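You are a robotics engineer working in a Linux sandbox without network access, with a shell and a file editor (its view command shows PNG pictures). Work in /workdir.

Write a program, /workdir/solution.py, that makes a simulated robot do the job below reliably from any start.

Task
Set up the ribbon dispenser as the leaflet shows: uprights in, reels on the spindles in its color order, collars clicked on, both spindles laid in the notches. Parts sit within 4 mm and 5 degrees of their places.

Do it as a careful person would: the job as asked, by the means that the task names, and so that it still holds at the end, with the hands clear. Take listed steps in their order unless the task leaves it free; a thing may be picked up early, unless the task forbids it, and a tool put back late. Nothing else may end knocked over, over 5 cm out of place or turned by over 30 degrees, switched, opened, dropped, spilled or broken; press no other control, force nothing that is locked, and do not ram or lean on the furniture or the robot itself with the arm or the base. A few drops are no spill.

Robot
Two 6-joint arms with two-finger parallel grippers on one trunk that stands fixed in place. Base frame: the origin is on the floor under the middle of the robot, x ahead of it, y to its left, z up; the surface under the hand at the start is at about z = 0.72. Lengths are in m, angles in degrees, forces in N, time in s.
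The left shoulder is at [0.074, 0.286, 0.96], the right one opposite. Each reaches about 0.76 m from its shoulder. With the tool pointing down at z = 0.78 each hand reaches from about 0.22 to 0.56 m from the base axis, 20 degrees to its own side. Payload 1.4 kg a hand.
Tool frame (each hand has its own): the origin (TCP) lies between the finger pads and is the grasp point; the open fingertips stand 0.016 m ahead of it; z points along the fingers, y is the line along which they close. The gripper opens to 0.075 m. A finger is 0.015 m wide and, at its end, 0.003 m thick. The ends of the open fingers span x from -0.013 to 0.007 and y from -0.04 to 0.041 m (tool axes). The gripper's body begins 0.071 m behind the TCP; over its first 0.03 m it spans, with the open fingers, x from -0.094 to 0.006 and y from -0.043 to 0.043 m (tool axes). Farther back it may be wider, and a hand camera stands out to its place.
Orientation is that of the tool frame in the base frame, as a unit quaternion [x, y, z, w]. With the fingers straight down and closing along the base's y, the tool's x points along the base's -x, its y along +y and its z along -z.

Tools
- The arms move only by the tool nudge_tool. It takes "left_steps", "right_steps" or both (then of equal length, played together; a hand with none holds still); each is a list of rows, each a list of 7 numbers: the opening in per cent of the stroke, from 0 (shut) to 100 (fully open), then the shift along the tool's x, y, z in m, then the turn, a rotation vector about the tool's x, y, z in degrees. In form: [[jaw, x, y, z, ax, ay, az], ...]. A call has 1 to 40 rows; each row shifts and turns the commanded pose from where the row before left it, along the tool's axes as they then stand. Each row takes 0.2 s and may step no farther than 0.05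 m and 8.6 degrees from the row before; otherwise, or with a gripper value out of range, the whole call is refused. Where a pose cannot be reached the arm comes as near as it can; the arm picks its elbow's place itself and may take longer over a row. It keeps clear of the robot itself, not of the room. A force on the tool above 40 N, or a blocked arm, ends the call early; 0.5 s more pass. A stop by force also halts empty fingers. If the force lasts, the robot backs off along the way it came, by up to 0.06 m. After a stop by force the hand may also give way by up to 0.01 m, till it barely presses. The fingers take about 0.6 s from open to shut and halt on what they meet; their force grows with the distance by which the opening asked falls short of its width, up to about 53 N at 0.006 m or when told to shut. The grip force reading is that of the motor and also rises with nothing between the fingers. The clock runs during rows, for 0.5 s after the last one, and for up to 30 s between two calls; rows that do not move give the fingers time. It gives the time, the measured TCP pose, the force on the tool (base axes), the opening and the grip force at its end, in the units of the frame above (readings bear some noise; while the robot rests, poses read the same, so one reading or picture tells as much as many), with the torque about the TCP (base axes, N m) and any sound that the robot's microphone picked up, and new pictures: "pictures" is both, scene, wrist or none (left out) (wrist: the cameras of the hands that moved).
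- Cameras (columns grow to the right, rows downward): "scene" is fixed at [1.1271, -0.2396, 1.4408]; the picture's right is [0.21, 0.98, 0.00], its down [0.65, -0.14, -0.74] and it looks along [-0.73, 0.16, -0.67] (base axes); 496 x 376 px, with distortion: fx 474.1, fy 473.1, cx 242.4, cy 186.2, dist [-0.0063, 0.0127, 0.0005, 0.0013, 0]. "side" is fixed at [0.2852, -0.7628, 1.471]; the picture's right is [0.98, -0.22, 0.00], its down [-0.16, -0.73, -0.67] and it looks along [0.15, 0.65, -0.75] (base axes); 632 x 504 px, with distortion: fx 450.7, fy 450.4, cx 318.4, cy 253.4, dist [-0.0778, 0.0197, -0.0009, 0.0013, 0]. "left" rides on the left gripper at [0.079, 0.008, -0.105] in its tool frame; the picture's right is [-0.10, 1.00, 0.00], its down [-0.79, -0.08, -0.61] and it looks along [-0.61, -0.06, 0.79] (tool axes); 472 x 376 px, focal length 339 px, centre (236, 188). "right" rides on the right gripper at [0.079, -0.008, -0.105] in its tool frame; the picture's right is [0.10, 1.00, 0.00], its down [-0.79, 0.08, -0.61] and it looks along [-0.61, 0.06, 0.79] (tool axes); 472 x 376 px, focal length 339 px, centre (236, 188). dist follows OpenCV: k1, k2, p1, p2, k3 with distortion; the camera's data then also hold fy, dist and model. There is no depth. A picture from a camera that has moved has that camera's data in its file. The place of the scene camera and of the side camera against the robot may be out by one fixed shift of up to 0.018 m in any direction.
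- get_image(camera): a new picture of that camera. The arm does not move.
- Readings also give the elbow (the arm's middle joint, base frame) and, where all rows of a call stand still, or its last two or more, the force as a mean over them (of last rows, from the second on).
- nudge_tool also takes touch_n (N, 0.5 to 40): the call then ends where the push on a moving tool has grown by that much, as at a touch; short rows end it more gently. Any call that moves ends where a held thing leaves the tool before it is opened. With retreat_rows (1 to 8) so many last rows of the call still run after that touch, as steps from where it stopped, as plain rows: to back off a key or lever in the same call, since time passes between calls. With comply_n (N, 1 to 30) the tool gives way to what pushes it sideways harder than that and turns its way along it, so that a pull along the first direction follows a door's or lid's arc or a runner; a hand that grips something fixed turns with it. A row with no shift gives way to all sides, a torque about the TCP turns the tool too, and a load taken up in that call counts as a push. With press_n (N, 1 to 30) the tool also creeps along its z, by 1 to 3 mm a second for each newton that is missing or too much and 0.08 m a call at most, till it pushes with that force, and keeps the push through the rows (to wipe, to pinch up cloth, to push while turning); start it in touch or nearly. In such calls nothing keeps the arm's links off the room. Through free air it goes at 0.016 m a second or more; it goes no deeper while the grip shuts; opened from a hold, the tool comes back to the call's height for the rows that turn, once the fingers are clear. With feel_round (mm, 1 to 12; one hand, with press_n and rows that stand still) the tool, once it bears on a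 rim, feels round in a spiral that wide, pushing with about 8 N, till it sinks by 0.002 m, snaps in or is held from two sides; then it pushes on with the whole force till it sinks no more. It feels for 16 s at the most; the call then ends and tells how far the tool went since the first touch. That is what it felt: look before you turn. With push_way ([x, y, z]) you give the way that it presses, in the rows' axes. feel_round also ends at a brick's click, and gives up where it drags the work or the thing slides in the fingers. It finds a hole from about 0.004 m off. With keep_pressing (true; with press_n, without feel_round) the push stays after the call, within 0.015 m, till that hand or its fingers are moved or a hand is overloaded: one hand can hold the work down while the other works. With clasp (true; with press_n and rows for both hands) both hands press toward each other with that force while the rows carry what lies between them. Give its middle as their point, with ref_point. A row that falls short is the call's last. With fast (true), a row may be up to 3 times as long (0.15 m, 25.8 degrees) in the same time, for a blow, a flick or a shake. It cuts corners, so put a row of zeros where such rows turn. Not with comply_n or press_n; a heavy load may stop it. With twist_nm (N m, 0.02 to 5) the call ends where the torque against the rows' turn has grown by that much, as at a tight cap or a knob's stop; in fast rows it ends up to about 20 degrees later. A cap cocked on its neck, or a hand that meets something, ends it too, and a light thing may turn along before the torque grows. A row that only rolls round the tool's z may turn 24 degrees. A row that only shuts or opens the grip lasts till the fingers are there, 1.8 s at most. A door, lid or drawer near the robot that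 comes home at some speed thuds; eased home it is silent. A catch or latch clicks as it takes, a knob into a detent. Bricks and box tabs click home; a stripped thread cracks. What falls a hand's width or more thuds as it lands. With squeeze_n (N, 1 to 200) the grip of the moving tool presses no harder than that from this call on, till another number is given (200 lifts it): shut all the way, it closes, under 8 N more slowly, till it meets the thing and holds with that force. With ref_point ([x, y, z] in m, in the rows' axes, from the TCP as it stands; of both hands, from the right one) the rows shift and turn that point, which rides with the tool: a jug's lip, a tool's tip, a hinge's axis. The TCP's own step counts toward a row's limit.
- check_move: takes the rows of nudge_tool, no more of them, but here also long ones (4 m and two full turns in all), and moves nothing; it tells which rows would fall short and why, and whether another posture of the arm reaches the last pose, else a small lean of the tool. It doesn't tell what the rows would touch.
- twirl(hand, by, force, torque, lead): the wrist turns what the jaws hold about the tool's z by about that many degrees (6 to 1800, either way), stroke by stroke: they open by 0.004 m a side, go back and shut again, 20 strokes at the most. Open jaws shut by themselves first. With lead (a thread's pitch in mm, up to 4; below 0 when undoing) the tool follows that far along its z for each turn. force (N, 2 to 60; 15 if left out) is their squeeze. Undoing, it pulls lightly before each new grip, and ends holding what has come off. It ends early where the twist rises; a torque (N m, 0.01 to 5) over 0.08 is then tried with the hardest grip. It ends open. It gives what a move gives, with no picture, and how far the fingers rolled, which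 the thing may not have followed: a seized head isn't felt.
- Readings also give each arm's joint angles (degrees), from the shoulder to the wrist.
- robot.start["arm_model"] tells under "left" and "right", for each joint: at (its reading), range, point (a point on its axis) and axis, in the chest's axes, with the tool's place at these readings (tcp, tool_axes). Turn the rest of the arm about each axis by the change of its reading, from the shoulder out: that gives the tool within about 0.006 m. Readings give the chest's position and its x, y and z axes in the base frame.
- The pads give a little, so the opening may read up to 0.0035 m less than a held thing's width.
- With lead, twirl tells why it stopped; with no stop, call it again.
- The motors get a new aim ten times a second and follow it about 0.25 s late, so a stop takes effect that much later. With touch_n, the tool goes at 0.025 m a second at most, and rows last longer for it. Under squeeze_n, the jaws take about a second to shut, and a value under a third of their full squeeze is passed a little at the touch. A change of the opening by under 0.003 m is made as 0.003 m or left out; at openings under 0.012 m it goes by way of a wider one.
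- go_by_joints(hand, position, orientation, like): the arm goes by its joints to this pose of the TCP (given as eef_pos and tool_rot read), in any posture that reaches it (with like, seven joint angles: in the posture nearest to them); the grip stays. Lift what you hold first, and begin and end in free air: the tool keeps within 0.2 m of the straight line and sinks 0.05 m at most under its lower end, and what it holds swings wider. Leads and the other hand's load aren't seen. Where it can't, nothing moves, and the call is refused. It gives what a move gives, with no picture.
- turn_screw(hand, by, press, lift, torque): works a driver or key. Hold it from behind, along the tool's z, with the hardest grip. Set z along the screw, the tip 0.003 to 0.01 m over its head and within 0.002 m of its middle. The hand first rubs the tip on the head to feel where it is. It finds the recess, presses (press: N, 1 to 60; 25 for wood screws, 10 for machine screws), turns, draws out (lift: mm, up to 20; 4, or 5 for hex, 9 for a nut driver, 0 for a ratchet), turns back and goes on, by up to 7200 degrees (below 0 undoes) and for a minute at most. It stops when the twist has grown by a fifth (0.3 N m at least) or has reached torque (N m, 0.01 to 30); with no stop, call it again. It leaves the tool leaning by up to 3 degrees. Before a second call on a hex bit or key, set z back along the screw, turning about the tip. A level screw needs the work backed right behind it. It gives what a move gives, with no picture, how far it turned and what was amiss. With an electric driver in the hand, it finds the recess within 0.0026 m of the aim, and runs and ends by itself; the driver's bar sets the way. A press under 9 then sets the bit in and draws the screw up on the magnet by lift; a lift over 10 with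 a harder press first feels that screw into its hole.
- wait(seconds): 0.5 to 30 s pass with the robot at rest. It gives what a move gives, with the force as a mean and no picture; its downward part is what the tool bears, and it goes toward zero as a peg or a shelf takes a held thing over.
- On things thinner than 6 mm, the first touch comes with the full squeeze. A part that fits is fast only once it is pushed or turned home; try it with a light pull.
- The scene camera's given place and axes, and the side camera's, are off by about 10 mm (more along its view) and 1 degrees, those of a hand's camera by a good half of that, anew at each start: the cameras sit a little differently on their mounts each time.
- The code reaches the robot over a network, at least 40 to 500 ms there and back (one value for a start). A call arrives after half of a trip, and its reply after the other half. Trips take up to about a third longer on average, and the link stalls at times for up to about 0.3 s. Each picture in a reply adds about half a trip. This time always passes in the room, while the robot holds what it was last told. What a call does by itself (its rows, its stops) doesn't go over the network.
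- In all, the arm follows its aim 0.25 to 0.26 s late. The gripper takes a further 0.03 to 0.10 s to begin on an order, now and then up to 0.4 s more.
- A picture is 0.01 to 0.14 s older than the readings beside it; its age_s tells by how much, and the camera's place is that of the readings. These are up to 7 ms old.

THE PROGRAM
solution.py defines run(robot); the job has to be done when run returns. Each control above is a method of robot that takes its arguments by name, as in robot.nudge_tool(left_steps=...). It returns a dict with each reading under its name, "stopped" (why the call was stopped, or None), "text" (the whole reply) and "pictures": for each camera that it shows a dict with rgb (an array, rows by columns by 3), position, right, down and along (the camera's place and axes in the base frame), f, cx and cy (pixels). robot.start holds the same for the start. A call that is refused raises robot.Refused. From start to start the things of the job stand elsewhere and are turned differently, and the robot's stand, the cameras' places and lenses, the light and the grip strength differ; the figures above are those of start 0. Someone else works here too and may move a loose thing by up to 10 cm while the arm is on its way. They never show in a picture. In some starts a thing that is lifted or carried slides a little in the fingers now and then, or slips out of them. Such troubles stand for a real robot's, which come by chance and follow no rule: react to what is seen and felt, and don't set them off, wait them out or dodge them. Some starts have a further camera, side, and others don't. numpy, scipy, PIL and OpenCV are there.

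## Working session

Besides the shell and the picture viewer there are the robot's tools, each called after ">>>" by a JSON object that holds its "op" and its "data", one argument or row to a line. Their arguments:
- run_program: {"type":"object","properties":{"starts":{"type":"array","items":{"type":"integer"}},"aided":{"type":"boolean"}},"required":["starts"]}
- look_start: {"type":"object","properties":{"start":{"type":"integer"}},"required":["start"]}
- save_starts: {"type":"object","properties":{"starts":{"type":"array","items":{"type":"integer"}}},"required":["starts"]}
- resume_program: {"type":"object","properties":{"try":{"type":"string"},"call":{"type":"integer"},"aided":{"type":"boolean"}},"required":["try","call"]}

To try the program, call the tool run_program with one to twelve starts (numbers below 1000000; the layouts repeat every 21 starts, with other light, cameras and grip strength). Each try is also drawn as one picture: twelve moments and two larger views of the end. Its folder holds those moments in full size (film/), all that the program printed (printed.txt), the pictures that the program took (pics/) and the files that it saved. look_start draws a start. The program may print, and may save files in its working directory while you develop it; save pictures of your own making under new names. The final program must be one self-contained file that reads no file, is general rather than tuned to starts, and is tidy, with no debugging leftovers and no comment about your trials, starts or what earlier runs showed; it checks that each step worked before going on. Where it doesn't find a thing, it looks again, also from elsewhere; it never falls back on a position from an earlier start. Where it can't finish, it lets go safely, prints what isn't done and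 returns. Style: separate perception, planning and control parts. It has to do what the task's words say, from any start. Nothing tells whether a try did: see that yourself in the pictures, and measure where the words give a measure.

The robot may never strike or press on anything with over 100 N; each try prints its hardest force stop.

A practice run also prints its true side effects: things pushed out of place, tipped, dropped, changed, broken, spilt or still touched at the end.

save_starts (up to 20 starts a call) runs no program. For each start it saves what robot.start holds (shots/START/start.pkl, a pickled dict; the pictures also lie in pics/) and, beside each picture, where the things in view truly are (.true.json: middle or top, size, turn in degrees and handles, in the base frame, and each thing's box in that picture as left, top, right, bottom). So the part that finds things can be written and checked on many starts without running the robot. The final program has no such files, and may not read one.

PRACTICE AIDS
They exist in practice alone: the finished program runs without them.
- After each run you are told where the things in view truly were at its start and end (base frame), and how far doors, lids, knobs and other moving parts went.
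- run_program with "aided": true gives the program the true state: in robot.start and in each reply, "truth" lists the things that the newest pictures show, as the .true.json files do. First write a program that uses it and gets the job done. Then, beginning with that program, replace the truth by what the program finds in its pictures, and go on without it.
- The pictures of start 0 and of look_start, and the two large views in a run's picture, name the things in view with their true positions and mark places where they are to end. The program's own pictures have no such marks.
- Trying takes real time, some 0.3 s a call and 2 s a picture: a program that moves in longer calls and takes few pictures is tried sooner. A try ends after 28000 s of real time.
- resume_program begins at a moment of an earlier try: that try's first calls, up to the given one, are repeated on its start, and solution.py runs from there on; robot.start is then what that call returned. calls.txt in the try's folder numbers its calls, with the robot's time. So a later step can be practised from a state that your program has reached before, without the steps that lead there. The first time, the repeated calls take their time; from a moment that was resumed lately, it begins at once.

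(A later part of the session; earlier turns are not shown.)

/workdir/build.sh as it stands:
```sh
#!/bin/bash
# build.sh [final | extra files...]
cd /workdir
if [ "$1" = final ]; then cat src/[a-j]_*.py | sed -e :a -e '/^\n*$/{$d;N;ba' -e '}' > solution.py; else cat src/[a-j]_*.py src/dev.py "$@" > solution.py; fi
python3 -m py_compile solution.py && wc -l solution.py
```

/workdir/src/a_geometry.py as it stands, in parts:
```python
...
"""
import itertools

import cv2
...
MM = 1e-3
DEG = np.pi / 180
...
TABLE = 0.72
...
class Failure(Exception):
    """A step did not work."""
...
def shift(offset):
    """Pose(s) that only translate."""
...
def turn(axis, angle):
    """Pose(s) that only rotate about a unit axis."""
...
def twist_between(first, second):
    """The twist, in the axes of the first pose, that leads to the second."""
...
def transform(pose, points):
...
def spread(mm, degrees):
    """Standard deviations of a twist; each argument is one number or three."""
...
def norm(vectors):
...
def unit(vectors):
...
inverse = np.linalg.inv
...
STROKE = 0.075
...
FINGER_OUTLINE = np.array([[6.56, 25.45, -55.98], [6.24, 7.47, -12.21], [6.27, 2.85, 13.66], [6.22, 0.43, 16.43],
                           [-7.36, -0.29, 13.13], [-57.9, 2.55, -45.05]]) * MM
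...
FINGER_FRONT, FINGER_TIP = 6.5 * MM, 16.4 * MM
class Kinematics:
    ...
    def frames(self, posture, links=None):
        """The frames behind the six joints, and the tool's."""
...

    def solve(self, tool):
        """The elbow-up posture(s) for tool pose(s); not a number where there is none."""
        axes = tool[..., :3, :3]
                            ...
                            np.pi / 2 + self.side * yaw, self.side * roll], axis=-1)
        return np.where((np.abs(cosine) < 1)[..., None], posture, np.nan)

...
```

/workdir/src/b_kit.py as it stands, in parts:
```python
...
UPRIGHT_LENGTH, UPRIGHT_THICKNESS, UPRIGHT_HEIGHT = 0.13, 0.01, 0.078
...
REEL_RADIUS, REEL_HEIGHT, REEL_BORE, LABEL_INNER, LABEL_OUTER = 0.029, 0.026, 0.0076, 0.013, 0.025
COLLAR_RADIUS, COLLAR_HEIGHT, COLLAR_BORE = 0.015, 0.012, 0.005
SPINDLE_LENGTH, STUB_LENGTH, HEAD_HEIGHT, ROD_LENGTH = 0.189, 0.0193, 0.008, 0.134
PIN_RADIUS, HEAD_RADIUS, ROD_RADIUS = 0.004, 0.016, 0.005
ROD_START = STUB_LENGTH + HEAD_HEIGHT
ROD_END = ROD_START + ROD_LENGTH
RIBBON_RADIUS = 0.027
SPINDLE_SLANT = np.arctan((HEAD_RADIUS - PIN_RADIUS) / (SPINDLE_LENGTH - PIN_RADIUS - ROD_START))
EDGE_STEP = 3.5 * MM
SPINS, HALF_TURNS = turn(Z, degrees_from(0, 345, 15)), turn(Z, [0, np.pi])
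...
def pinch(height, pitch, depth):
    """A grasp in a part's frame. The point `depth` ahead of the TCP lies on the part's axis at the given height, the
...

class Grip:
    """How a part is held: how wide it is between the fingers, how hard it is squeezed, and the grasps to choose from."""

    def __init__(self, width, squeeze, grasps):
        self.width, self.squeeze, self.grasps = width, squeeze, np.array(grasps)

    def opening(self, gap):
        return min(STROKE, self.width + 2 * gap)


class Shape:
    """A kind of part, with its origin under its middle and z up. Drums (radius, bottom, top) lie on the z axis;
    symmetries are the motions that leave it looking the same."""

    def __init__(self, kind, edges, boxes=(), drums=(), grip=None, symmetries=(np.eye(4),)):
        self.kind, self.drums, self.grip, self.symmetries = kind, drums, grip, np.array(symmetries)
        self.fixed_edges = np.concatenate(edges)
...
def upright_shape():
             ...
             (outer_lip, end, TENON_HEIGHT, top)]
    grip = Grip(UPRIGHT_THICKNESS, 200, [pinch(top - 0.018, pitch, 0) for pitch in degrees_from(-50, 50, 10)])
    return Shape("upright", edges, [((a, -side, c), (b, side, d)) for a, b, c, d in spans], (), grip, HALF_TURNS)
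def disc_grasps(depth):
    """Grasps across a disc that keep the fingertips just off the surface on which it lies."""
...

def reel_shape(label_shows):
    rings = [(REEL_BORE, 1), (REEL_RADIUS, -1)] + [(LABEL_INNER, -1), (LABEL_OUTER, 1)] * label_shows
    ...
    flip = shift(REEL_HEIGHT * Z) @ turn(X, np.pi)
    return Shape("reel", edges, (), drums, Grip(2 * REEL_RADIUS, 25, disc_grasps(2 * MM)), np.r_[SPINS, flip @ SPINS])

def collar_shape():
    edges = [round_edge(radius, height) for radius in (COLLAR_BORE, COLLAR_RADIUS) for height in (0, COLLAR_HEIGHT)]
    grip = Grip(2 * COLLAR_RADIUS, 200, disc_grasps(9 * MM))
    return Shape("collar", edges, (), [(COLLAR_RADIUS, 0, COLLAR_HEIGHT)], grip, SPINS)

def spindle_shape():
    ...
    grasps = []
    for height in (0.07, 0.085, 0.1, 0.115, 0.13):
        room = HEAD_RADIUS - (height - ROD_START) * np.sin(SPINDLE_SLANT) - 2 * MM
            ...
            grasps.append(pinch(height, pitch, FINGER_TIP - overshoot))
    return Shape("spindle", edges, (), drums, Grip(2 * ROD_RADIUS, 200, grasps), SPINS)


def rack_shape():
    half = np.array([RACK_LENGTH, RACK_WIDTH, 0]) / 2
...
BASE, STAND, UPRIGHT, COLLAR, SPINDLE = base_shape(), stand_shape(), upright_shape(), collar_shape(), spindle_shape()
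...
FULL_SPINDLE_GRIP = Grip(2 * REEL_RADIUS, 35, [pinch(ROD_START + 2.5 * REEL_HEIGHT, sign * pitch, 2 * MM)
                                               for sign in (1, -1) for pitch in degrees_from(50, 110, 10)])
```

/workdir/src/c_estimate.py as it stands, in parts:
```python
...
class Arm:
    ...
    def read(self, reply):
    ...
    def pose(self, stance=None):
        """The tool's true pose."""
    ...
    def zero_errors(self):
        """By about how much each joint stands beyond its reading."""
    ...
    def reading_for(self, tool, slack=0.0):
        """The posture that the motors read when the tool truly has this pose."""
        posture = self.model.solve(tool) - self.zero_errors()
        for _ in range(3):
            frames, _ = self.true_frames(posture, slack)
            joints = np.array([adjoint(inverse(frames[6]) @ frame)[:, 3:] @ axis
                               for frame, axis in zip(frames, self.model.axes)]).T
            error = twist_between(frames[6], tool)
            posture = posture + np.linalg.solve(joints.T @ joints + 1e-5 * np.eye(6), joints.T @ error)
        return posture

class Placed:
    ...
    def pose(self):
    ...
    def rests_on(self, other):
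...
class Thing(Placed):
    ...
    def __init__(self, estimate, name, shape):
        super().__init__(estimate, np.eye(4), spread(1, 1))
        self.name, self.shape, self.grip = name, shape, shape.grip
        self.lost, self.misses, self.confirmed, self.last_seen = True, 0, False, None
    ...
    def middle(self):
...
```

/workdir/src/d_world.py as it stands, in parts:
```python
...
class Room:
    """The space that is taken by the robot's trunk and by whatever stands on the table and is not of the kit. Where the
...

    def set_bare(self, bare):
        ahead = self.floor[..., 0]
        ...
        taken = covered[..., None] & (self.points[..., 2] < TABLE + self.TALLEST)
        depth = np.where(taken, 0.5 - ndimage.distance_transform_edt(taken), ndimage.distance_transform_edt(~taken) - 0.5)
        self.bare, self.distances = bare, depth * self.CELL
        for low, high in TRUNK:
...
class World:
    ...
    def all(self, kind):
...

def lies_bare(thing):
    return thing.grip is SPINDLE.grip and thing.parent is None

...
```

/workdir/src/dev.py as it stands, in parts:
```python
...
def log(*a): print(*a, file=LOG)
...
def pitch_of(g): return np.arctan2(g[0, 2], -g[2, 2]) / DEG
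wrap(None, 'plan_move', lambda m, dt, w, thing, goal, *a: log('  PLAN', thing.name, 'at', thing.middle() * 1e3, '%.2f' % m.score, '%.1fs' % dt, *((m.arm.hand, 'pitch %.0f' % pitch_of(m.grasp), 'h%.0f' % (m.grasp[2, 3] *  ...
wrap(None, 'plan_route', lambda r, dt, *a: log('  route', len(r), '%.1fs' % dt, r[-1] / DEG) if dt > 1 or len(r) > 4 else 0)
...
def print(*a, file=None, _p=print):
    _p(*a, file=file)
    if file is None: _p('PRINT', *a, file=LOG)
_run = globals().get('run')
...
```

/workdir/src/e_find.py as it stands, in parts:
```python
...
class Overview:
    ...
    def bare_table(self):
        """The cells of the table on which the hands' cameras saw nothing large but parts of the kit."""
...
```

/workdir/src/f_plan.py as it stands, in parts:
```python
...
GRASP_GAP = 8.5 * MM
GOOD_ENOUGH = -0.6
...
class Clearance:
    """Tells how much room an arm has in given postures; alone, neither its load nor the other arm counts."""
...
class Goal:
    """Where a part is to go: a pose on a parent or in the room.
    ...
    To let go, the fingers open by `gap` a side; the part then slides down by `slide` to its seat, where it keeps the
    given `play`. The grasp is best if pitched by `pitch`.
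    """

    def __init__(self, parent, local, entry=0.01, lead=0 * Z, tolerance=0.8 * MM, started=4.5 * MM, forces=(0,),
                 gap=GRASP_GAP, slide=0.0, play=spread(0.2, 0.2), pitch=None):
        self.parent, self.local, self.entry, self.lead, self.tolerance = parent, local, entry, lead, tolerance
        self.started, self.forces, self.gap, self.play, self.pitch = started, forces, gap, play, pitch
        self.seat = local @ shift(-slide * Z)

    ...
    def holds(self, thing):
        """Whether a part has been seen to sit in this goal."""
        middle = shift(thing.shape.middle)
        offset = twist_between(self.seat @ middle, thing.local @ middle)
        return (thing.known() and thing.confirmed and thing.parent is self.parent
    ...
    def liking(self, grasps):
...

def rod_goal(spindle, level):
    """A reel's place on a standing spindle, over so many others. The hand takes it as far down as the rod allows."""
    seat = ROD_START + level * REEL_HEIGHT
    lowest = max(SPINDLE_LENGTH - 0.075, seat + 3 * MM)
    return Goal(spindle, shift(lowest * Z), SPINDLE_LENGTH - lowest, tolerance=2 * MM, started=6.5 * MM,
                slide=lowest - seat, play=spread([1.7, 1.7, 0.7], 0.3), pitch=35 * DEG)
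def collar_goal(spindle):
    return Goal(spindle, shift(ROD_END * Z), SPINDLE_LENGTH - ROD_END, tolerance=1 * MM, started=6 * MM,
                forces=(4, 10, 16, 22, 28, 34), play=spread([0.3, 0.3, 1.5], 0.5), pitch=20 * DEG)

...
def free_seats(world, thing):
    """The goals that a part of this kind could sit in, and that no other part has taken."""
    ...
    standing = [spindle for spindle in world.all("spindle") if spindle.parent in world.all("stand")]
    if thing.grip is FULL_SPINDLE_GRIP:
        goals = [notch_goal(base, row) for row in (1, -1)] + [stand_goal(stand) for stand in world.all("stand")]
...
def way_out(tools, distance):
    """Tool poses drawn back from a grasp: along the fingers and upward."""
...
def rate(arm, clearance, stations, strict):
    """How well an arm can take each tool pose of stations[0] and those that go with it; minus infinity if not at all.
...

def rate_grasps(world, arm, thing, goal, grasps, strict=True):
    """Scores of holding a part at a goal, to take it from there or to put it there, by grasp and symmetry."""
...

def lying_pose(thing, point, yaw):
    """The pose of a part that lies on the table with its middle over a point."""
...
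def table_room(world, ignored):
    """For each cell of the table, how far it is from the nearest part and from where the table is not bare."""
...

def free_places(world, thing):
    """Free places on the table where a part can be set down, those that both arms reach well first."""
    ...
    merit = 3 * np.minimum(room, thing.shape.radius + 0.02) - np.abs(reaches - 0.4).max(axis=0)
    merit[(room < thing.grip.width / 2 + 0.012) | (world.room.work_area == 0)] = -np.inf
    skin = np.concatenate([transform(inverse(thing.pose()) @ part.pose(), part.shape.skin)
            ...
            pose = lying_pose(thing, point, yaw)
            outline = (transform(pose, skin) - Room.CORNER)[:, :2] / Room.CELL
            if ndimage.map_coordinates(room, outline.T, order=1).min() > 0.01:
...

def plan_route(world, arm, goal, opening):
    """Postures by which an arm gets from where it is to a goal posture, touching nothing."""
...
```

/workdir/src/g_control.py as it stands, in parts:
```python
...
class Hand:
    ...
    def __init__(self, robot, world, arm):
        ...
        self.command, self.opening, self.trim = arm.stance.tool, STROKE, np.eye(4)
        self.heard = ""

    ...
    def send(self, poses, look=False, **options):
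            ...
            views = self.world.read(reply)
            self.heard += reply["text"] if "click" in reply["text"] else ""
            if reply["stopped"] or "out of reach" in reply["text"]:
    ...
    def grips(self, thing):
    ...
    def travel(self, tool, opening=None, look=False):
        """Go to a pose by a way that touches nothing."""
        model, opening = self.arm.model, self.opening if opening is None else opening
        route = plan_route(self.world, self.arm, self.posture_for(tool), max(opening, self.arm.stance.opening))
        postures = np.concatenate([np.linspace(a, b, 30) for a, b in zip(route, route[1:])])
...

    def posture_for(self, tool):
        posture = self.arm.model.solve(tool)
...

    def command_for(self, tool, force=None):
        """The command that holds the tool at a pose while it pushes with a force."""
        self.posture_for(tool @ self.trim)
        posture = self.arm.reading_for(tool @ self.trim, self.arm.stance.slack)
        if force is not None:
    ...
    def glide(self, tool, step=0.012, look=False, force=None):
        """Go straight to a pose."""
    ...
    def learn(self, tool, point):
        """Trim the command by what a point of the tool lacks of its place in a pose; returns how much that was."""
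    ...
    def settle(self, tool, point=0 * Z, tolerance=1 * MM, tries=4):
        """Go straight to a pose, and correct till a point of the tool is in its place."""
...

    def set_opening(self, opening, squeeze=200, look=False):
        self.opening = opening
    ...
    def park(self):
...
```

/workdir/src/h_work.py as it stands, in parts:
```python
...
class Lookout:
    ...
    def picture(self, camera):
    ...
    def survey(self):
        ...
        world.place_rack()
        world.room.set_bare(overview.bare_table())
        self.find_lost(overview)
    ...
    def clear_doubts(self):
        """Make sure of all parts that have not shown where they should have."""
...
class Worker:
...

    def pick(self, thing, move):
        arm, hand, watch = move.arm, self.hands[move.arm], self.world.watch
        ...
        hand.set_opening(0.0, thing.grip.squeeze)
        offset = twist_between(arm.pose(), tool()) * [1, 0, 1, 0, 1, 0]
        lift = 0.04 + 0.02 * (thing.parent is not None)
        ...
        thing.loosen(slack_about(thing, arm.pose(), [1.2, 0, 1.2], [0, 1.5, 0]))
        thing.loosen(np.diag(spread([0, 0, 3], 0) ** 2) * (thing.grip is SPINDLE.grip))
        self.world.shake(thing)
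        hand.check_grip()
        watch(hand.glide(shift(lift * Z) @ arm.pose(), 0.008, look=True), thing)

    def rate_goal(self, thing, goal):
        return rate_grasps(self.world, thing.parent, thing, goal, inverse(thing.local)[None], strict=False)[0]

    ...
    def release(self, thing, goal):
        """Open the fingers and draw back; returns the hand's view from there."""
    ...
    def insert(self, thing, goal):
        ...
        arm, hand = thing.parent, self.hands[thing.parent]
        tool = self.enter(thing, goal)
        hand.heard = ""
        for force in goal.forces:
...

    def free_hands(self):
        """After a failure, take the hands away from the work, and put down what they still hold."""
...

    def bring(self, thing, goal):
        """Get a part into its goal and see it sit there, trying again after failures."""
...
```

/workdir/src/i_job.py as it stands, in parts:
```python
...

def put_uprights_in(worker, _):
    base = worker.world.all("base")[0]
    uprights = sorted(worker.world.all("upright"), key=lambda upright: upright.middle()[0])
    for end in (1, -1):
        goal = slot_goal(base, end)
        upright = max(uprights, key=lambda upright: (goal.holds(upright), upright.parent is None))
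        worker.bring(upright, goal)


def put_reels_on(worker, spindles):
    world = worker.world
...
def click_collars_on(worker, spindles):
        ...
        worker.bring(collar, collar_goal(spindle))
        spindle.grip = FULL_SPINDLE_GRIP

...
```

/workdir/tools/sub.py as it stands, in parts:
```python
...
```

View /workdir/v/a.jpg

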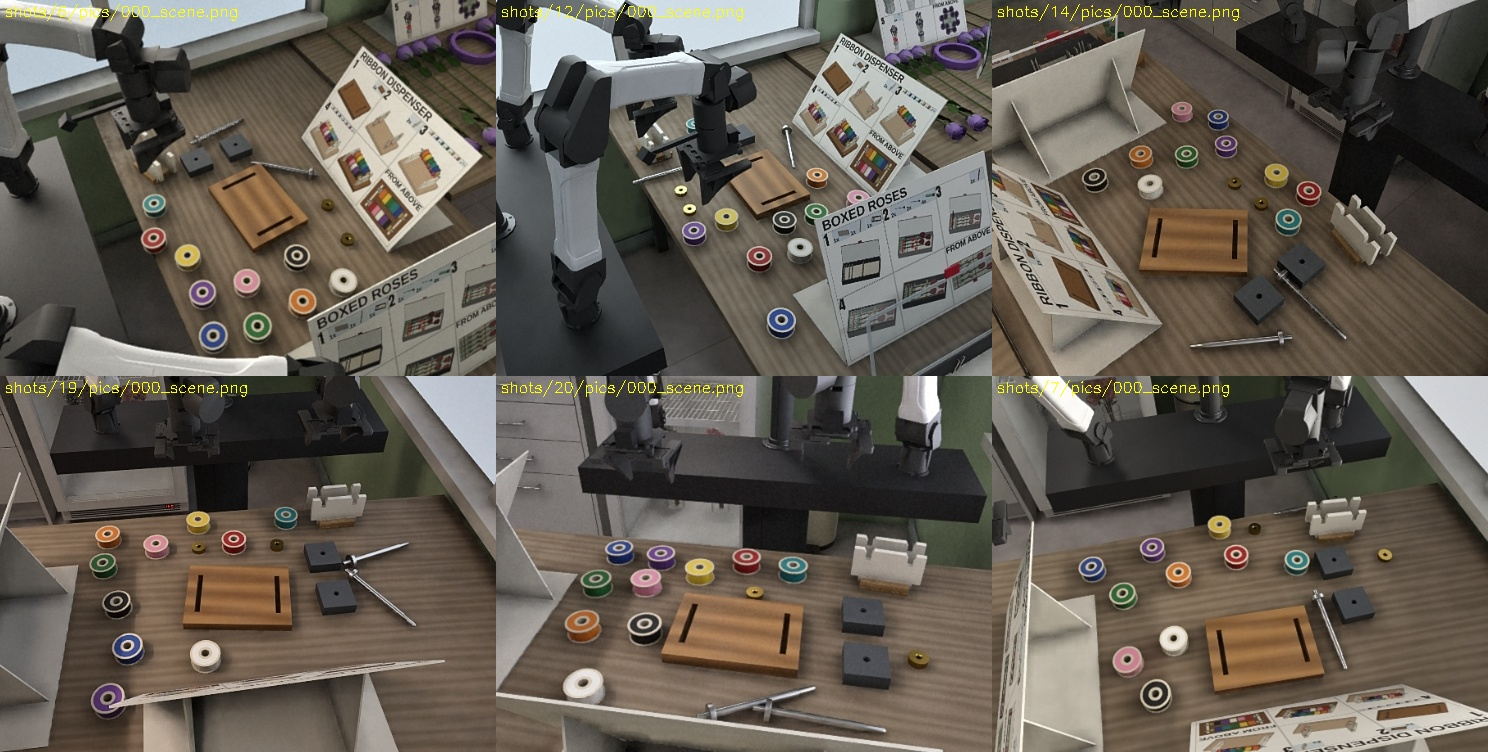

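```bash
cd /workdir && cat > /tmp/ed.py <<'E'
import sys;sys.path.insert(0,'tools')
from sub import *
a,b,c,d,e,f,g,h,i=['src/'+n+'.py' for n in 'a_geometry b_kit c_estimate d_world e_find f_plan g_control h_work i_job'.split()]
# ---- kit
sub(b,'COLLAR_BORE = 0.015, 0.012, 0.005','COLLAR_BORE = 0.0157, 0.012, 0.0055')
between(b,'class Grip:','class Shape:','''class Grip:
    """How a part is held: how wide it is between the fingers, how hard it is squeezed, the grasps to choose from, and
    how far the fingers may open. A grip with a drawback is taken only where the others are poor."""

    def __init__(self, width, squeeze, grasps, widest=STROKE, drawback=0.0):
        self.width, self.squeeze, self.grasps, self.widest, self.drawback = width, squeeze, np.array(grasps), widest, drawback

    def opening(self, gap):
        return min(self.widest, self.width + 2 * gap)


''')
sub(b,'drums=(), grip=None, symm','drums=(), grips=(), symm')
sub(b,'self.kind, self.drums, self.grip, self.symmetries = kind, drums, grip,','self.kind, self.drums, self.grips, self.symmetries = kind, drums, grips,')
between(b,'    grip = Grip(UPRIGHT_THICKNESS','def reel_shape','''    by_faces = Grip(UPRIGHT_THICKNESS, 200, [pinch(top - 0.018, pitch, 0) for pitch in degrees_from(-50, 50, 10)])
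    by_notches = Grip(2 * inner, 200, shift(floor * Z) @ low_grasps(11 * MM), 2 * inner + 7 * MM, 1.0)
    boxes = [((a, -side, c), (b, side, d)) for a, b, c, d in spans]
    return Shape("upright", edges, boxes, (), [by_faces, by_notches], HALF_TURNS)


''')
sub(b,'class Grip:','''def low_grasps(depth):
    """Grasps that keep the fingertips just off the surface under a part."""
    return np.array([pinch(3 * MM + (FINGER_TIP - depth) * np.cos(pitch) + 7 * MM * abs(np.sin(pitch)), pitch, depth)
                     for pitch in np.r_[degrees_from(-80, 0, 10), degrees_from(8, 72, 4)]])


class Grip:''')
sub(b,'Grip(2 * REEL_RADIUS, 25, disc_grasps(2 * MM))','[Grip(2 * REEL_RADIUS, 25, low_grasps(2 * MM))]')
sub(b,'disc_grasps(9 * MM)','low_grasps(9 * MM)')
sub(b,'COLLAR_HEIGHT)], grip, SPINS','COLLAR_HEIGHT)], [grip], SPINS')
sub(b,'drums, Grip(2 * ROD_RADIUS, 200, grasps), SPINS','drums, [Grip(2 * ROD_RADIUS, 200, grasps)], SPINS')
sub(b,'(0.07, 0.085, 0.1, 0.115, 0.13)','(0.05, 0.07, 0.085, 0.1, 0.115, 0.13)')
sub(b,'def rack_shape():','''def hook_grip(shape):
    """The shut fingertips set in the mouth of a disc's bore, to drag it."""
    return Grip(0.0, 200, [pinch(2 * shape.middle[2] - 2 * MM, pitch, FINGER_TIP - 2 * MM) @ turn(Z, roll)
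                           for pitch in degrees_from(25, 65, 8) for roll in degrees_from(-110, 110, 22)], 0.0)


def rack_shape():''')
sub(b,'''for sign in (1, -1) for pitch in degrees_from(50, 110, 10)])''','''for sign in (1, -1) for pitch in degrees_from(40, 140, 10)])''')
# ---- thing
sub(c,'self.name, self.shape, self.grip = name, shape, shape.grip','self.name, self.shape, self.grips, self.grip = name, shape, shape.grips, None')
sub(d,'thing.grip is SPINDLE.grip and','thing.grips is SPINDLE.grips and')
sub(h,'(thing.grip is SPINDLE.grip)','(thing.grips is SPINDLE.grips)')
sub(i,'spindle.grip = FULL_SPINDLE_GRIP','spindle.grips = [FULL_SPINDLE_GRIP]')
s=open(f).read().replace('if thing.grip is FULL_SPINDLE_GRIP:','if FULL_SPINDLE_GRIP in thing.grips:').replace('thing.grip.width / 2 + 0.012','thing.grips[0].width / 2 + 0.012');open(f,'w').write(s)
# ---- tolerant IK
sub(a,'''    def solve(self, tool):
        """The elbow-up posture(s) for tool pose(s); not a number where there is none."""''','''    def solve(self, tool, stretch=1.0):
        """The elbow-up posture(s) for tool pose(s); not a number where the arm would have to stretch further."""''')
sub(a,'(np.abs(cosine) < 1)[..., None]','(np.abs(cosine) < stretch)[..., None]')
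sub(c,'''when the tool truly has this pose."""
        posture = self.model.solve(tool) - self.zero_errors()
        for _ in range(3):
''','''when the tool truly has this pose, or comes as near to it as it can."""
        low, high = np.maximum(self.model.low, [-9, -9, 21 * DEG, -9, -9, -9]), self.model.high
        posture = np.clip(self.model.solve(tool, np.inf) - self.zero_errors(), low, high)
        for _ in range(4):
''')
sub(c,'''            error = twist_between(frames[6], tool)
            posture = posture + np.linalg.solve(joints.T @ joints + 1e-5 * np.eye(6), joints.T @ error)
''','''            weights = np.array([1, 1, 1, 0.1, 0.1, 0.1])
            joints, error = joints * weights[:, None], twist_between(frames[6], tool) * weights
            for _ in range(2):
                step = np.linalg.solve(joints.T @ joints + 1e-6 * np.eye(6), joints.T @ error)
                joints[:, np.where(step < 0, posture <= low, posture >= high)] = 0
            posture = np.clip(posture + step.clip(-0.15, 0.15), low, high)
''')
between(g,'    def posture_for(','    def command_for','')
sub(g,'        self.posture_for(tool @ self.trim)\n','')
sub(g,'''        route = plan_route(self.world, self.arm, self.posture_for(tool), max''','''        route = plan_route(self.world, self.arm, model.solve(tool, np.inf), max''')
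# ---- room
between(d,'    def set_bare(self, bare):','        depth = np.where','''    def set_bare(self, bare, base=None):
        """Take in where the table is bare. What is as wide as a leaflet behind the base is the kit's, and leans back."""
        ahead, aside = self.floor[..., 0], self.floor[0, :, 1]
        edge = np.where(bare, ahead, np.inf).min(axis=0)
        covered = ~bare & (ahead > np.where(edge < self.FARTHEST_EDGE, edge, 0).clip(min=self.NEAREST_EDGE))
        heights = covered * self.TALLEST
        if base is not None:
            fronts = ndimage.grey_opening(np.where(covered & (ahead > base[0]), ahead, 2).min(axis=0), 25)
            behind = np.abs(aside - base[1]).argmin()
            runs, _ = ndimage.label(np.abs(fronts - fronts[behind]) < 0.035)
            leaflet = runs == runs[behind]
            if abs(leaflet.sum() * self.CELL - LEAFLET_WIDTH) < 0.07:
                heights[:, leaflet] = np.clip((ahead - fronts + self.CELL) * LEAFLET_SLOPE, 0, self.TALLEST)[:, leaflet]
        taken = self.points[..., 2] - TABLE + 1e-6 < heights[..., None]
''')
sub(d,'self.bare, self.distances = bare, depth','self.bare, self.distances = bare & (heights == 0), depth')
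sub(b,'RIBBON_RADIUS = 0.027\n','RIBBON_RADIUS = 0.027\nLEAFLET_WIDTH, LEAFLET_SLOPE = 0.42, np.tan(70 * DEG)\n')
sub(h,'world.room.set_bare(overview.bare_table())','base = world.all("base")[0]\n        world.room.set_bare(overview.bare_table(), None if base.lost else base.middle())')
# ---- plan
between(f,'def rod_goal(','    return Goal(spindle, shift(lowest','''def rod_goal(spindle, level):
    """A reel's place on a standing spindle, over so many others. The hand takes it down till it has not far to fall."""
    seat = ROD_START + level * REEL_HEIGHT
    lowest = np.clip(SPINDLE_LENGTH - 0.07, seat + 3 * MM, seat + 0.062)
''')
sub(f,'forces=(4, 10, 16, 22, 28, 34), play=spread([0.3, 0.3, 1.5], 0.5), pitch=20 * DEG)','forces=(4,), play=spread([0.3, 0.3, 1.0], 0.5), pitch=15 * DEG, snaps=True)')
sub(f,'play=spread(0.2, 0.2), pitch=None):','play=spread(0.2, 0.2), pitch=None, snaps=False):')
sub(f,'self.seat = local @ shift(-slide * Z)','self.seat, self.snaps = local @ shift(-slide * Z), snaps')
sub(f,'pitched by `pitch`.\n','pitched by `pitch`. A part that `snaps` takes a firm push at the end.\n')
between(f,'def rate_grasps(','def lying_pose','''def rate_grasps(world, arm, thing, goal, grip, grasps=None, strict=True):
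    """Scores of holding a part at a goal, to take it from there or to put it there, by grasp and symmetry."""
    tools = goal.pose() @ thing.shape.symmetries @ (grip.grasps if grasps is None else grasps)[:, None]
    load = [other for other in world.things if other.rests_on(thing)]
    clearance = Clearance(world, arm, grip.opening(goal.gap), load, alone=True)
    stations = [tools, way_out(tools, 0.03), way_out(tools, 0.06), shift((goal.entry + 0.02) * Z) @ tools]
    return rate(arm, clearance, stations, strict) - grip.drawback / 2


def rate_holds(world, thing, goal=None):
    """The scores of all grasps of a part at a goal, or where it is, by arm and grip."""
    goal = goal or Goal(None, thing.pose(), entry=0.02)
    return {(arm, grip): rate_grasps(world, arm, thing, goal, grip) for arm in world.arms for grip in thing.grips}


def best_of(holds):
    return max(scores.max() for scores in holds.values())


class Move:
    """One carry of a part: by which arm, in which grip and grasp, turned by which symmetry, and to which goal."""

    def __init__(self, thing=None, goal=None, arm=None, grip=None, scores=np.full((1, 1), -np.inf)):
        self.thing, self.goal, self.arm, self.grip, self.score = thing, goal, arm, grip, scores.max()
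        if self:
            grasp, symmetry = np.unravel_index(scores.argmax(), scores.shape)
            self.grasp, self.symmetry = grip.grasps[grasp], thing.shape.symmetries[symmetry]

    def __bool__(self):
        return bool(np.isfinite(self.score))

    def __gt__(self, other):
        return self.score > other.score

    def tool(self):
        """The tool's pose as it takes hold."""
        return self.thing.pose() @ self.symmetry @ self.grasp


def best_carry(world, thing, holds, goal):
    """The best carry between a goal and the place whose holds have been rated."""
    best = Move()
    for (arm, grip), scores in holds.items():
        usable, ends = scores.max(axis=1) > best.score, np.full((len(scores), 1), -np.inf)
        if usable.any():
            ends[usable, 0] = rate_grasps(world, arm, thing, goal, grip, grip.grasps[usable]).max(axis=1)
            best = max(best, Move(thing, goal, arm, grip, scores + ends))
    return best


def plan_carry(world, thing, goal, failures):
    """The next carry that brings a part toward a goal: straight there, or to a stopover where it is grasped anew.
    After failures, the choice is varied."""
    dice = np.random.default_rng(failures)
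    starts = {key: scores - dice.random((len(scores), 1)) * 0.3 * max(failures - 1, 0)
              for key, scores in rate_holds(world, thing).items()}

    def liked(holds):
        return {(arm, grip): scores + goal.liking(grip.grasps) for (arm, grip), scores in holds.items()}

    best = best_carry(world, thing, liked(starts), goal)
    if best.score > GOOD_ENOUGH or best_of(starts) == -np.inf:
        return best
    ends = liked(rate_holds(world, thing, goal))
    for stopover in stopovers(world, thing):
        if best.score >= best_of(starts) + best_of(ends) + GOOD_ENOUGH - 0.15:
            break
        first = best_carry(world, thing, starts, stopover)
        if first.score + GOOD_ENOUGH > best.score:
            first.score += best_carry(world, thing, ends, stopover).score + GOOD_ENOUGH
            best = max(best, first)
    return best


def plan_fetch(world, thing):
    """A carry of a part to a free place where it is easy to reach."""
    starts, best = rate_holds(world, thing), Move()
    for place in free_places(world, thing):
        if best.score >= best_of(starts) + GOOD_ENOUGH:
            break
        if norm(place.pose()[:2, 3] - thing.pose()[:2, 3]) > 0.1:
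            best = max(best, best_carry(world, thing, starts, place))
    return best


def plan_drag(world, disc):
    """A straight slide over the table that brings a reel or a collar to where it can be grasped."""
    hook, room, best = hook_grip(disc.shape), table_room(world, disc), Move()
    starts = {arm: rate_grasps(world, arm, disc, Goal(None, disc.pose()), hook) for arm in world.arms}
    for way in SPINS[:, :3, 0]:
        for distance in np.arange(0.015, 0.16, 0.015):
            goal = Goal(None, shift(distance * way) @ disc.pose(), entry=0.02)
            if least_room(room, transform(goal.pose(), disc.shape.skin)) < 5 * MM or -12 * distance < best.score:
                break
            gain = best_of(rate_holds(world, disc, goal)) - 12 * distance
            for arm, scores in starts.items():
                if scores.max() + gain > best.score:
                    best = max(best, Move(disc, goal, arm, hook, scores + rate_grasps(world, arm, disc, goal, hook) + gain))
    return best


def plan_move(world, thing, goal, failures):
    """The next move that brings a part toward a goal, or (None) within easy reach. A part that cannot be grasped is
    dragged nearer, or else a loose part in front of it is taken away."""
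    move = plan_carry(world, thing, goal, failures) if goal else plan_fetch(world, thing)
    if not move and thing.shape.kind in ("reel", "collar") and thing.parent is None:
        move = plan_drag(world, thing)
    shoulder = min((arm.model.root for arm in world.arms), key=lambda root: norm(root - thing.middle()))
    front = thing.middle() + 0.06 * unit((shoulder - thing.middle()) * [1, 1, 0])
    for other in sorted(world.things, key=lambda other: norm(other.middle() - front)):
        if not move and other is not thing and lies_loose(other) and norm(other.middle() - front) < 0.14:
            move = plan_fetch(world, other)
    if not move:
        raise Failure(f"the {thing.name} cannot be brought to its place")
    return move


def hard_to_reach(world):
    """The loose parts that no hand could grasp well once the uprights stand in the base, the nearest first."""
    future = copy.deepcopy(world)
    for upright, end in zip(future.all("upright"), (1, -1)):
        goal = slot_goal(future.all("base")[0], end)
        upright.place(goal.seat, goal.play, goal.parent)
    return sorted((thing for thing, later in zip(world.kit, future.kit)
                   if lies_loose(thing) and best_of(rate_holds(future, later)) < 2 * GOOD_ENOUGH),
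                  key=lambda thing: thing.middle()[0])


''')
sub(f,'def free_places(','''def least_room(room, points):
    return ndimage.map_coordinates(room, (points - Room.CORNER)[:, :2].T / Room.CELL, order=1).min()


def free_places(''')
between(f,'            outline = (transform(pose, skin)','def plan_route','''            if least_room(room, transform(pose, skin)) > 0.01:
                yield Goal(None, pose)


def stopovers(world, thing):
    """Where a part can be put down for a while."""
    return free_seats(world, thing) if thing.shape is UPRIGHT else free_places(world, thing)


''')
sub(d,'def lies_bare(','''def lies_loose(thing):
    return thing.shape.kind in ("reel", "collar", "spindle") and thing.parent is None


def lies_bare(''')
sub(a,'import itertools\n','import copy\nimport itertools\n')
# ---- control
sub(g,'self.heard = ""','self.snaps = 0')
sub(g,'''self.heard += reply["text"] if "click" in reply["text"] else ""''','''self.snaps += any(line.startswith("heard") and ("snap" in line or "click" in line)
                              for line in reply["text"].splitlines())''')
sub(g,'    def set_opening(','''    def press(self, tool, force):
        """Push straight down toward a pose, and trim the command by how far the tool has strayed sideways."""
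        self.glide(tool, 0.007, force=-force * Z)
        self.learn(shift((self.arm.pose() - tool)[2, 3] * Z) @ tool, 0 * Z)

    def set_opening(''')
between(h,'    def pick(self','        offset = twist_between','''    def approach(self, move):
        """Bring a hand up to a part, and see on the way that the part is still there."""
        thing, hand, watch, planned = move.thing, self.hands[move.arm], self.world.watch, move.tool()
        self.hands[self.world.other(move.arm)].park()
        sightings = [watch(hand.travel(way_out(planned, 0.06), move.grip.opening(GRASP_GAP), look=True), thing),
                     watch(hand.glide(way_out(planned, 0.035), look=True), thing)]
        if True not in sightings:
            thing.confirmed = False
            raise Failure(f"the {thing.name} is not where it was")
        if norm(move.tool()[:3, 3] - planned[:3, 3]) > 8 * MM:
            raise Failure(f"the {thing.name} has been moved")
        hand.learn(way_out(planned, 0.035), 0 * Z)
        hand.settle(way_out(move.tool(), 0.02), tries=1)

    def drag(self, move):
        """Slide a disc over the table, with the shut fingertips in its bore."""
        disc, hand = move.thing, self.hands[move.arm]
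        self.approach(move)
        hand.settle(shift(8 * MM * Z) @ move.tool(), tolerance=1.5 * MM)
        hand.press(move.tool(), 3)
        start, way = move.tool(), (move.goal.pose() - disc.pose())[:3, 3]
        disc.place(move.goal.pose(), spread([8, 8, 0.1], 0.1))
        for share in np.linspace(0, 1, 2 + int(norm(way) / 0.02))[1:]:
            hand.press(shift(share * way) @ start, 3)
        hand.glide(shift(0.012 * Z + way) @ start)
        self.world.watch(hand.glide(way_out(shift(way) @ start, 0.06), look=True), disc)

    def pick(self, move):
        thing, arm, hand = move.thing, move.arm, self.hands[move.arm]
        self.approach(move)
        hand.settle(way_out(move.tool(), 0.008), tries=1)
        hand.settle(move.tool(), tolerance=1.3 * MM, tries=3)
        hand.set_opening(0.0, move.grip.squeeze)
        thing.grip = move.grip
''')
sub(h,'twist_between(arm.pose(), tool()) *','twist_between(arm.pose(), move.tool()) *')
sub(h,'        watch(hand.glide(shift(lift','        self.world.watch(hand.glide(shift(lift')
sub(h,'thing, goal, inverse(thing.local)[None], strict','thing, goal, thing.grip, inverse(thing.local)[None], strict')
between(h,'        tool = self.enter(thing, goal)\n','    def free_hands','''        snaps, tool = hand.snaps, self.enter(thing, goal)
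        for force in goal.forces:
            hand.press(tool(0), force)
        if goal.forces[-1]:
            hand.glide(tool(0))
        self.world.watch(self.release(thing, goal), goal.parent, thing)
        if goal.snaps and hand.snaps == snaps and thing.confirmed:
            self.snap_on(thing, hand)
        self.world.watch(self.lookout.picture(self.world.other(arm).hand), goal.parent, thing)

    def snap_on(self, collar, hand):
        """Push a collar down its spindle, with a fingertip on each side of the pin, till it is heard to snap."""
        snaps, axes = hand.snaps, shift(-hand.arm.pose()[:3, 3]) @ hand.arm.pose()
        low, high = sorted(transform(axes, FINGER_OUTLINE[3:5] * [1, 0, 1]), key=lambda corner: corner[2])
        contact = low + (high - low) * [0.3, 0.3, 0]

        def tool(height):
            return shift(transform(collar.pose(), COLLAR_HEIGHT * Z) - contact + height * Z) @ axes

        for hardest in (28, 32, 32):
            hand.settle(tool(0.024), tolerance=1.5 * MM)
            hand.set_opening(2 * PIN_RADIUS + 6 * MM)
            hand.settle(tool(4 * MM))
            for force in itertools.takewhile(lambda _: hand.snaps == snaps, range(4, hardest + 1, 4)):
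                hand.press(tool(0), force)
            hand.trim = np.eye(4)
            hand.glide(tool(2 * MM), 0.007)
            hand.set_opening(collar.grip.opening(GRASP_GAP))
            self.world.watch(hand.glide(way_out(tool(0), 0.05), look=True), collar.parent, collar)
            if hand.snaps > snaps:
                return
        print("A collar took the full push without a click.")

''')
between(h,'    def bring(self, thing, goal):',None,'''    def make(self, move):
        if move.grip not in move.thing.grips:
            return self.drag(move)
        self.pick(move)
        return (self.insert if move.goal.parent else self.set_down)(move.thing, move.goal)

    def bring(self, thing, goal=None):
        """Get a part into its goal and see it sit there, or (None) within easy reach; try again after failures."""
        failures = []
        for _ in range(14):
            try:
                self.free_hands()
                self.lookout.clear_doubts()
                if goal.holds(thing) if goal else thing not in hard_to_reach(self.world):
                    return
                self.make(plan_move(self.world, thing, goal, len(failures)))
            except Failure as failure:
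                failures.append(str(failure))
                print("Setback:", failure)
                if failures.count(failures[-1]) >= 4:
                    raise
        raise Failure(f"the {thing.name} does not come to sit in its place")


''')
between(i,'def put_uprights_in','def put_reels_on','''def put_uprights_in(worker, _):
    world = worker.world
    for thing in hard_to_reach(world):
        worker.bring(thing)
    base, uprights = world.all("base")[0], sorted(world.all("upright"), key=lambda upright: upright.middle()[0])
    for goal in sorted((slot_goal(base, end) for end in (1, -1)), key=lambda goal: goal.pose()[1, 3] - goal.pose()[0, 3]):
        worker.bring(max(uprights, key=lambda upright: (goal.holds(upright), upright.parent is None)), goal)


''')
s=open('src/dev.py').read()
s=s.replace("log('  PLAN', thing.name, 'at', thing.middle() * 1e3,","log('  PLAN', m.thing.name, 'w%.0f' % (m.grip.width * 1e3), 'at', m.thing.middle() * 1e3,")
s=s.replace("""    _p(*a, file=file)
""","""    if file or a[0] != 'Setback:': _p(*a, file=file)
""")
open('src/dev.py','w').write(s)
E
python3 /tmp/ed.py && ./build.sh
```

```text
2234 solution.py
```

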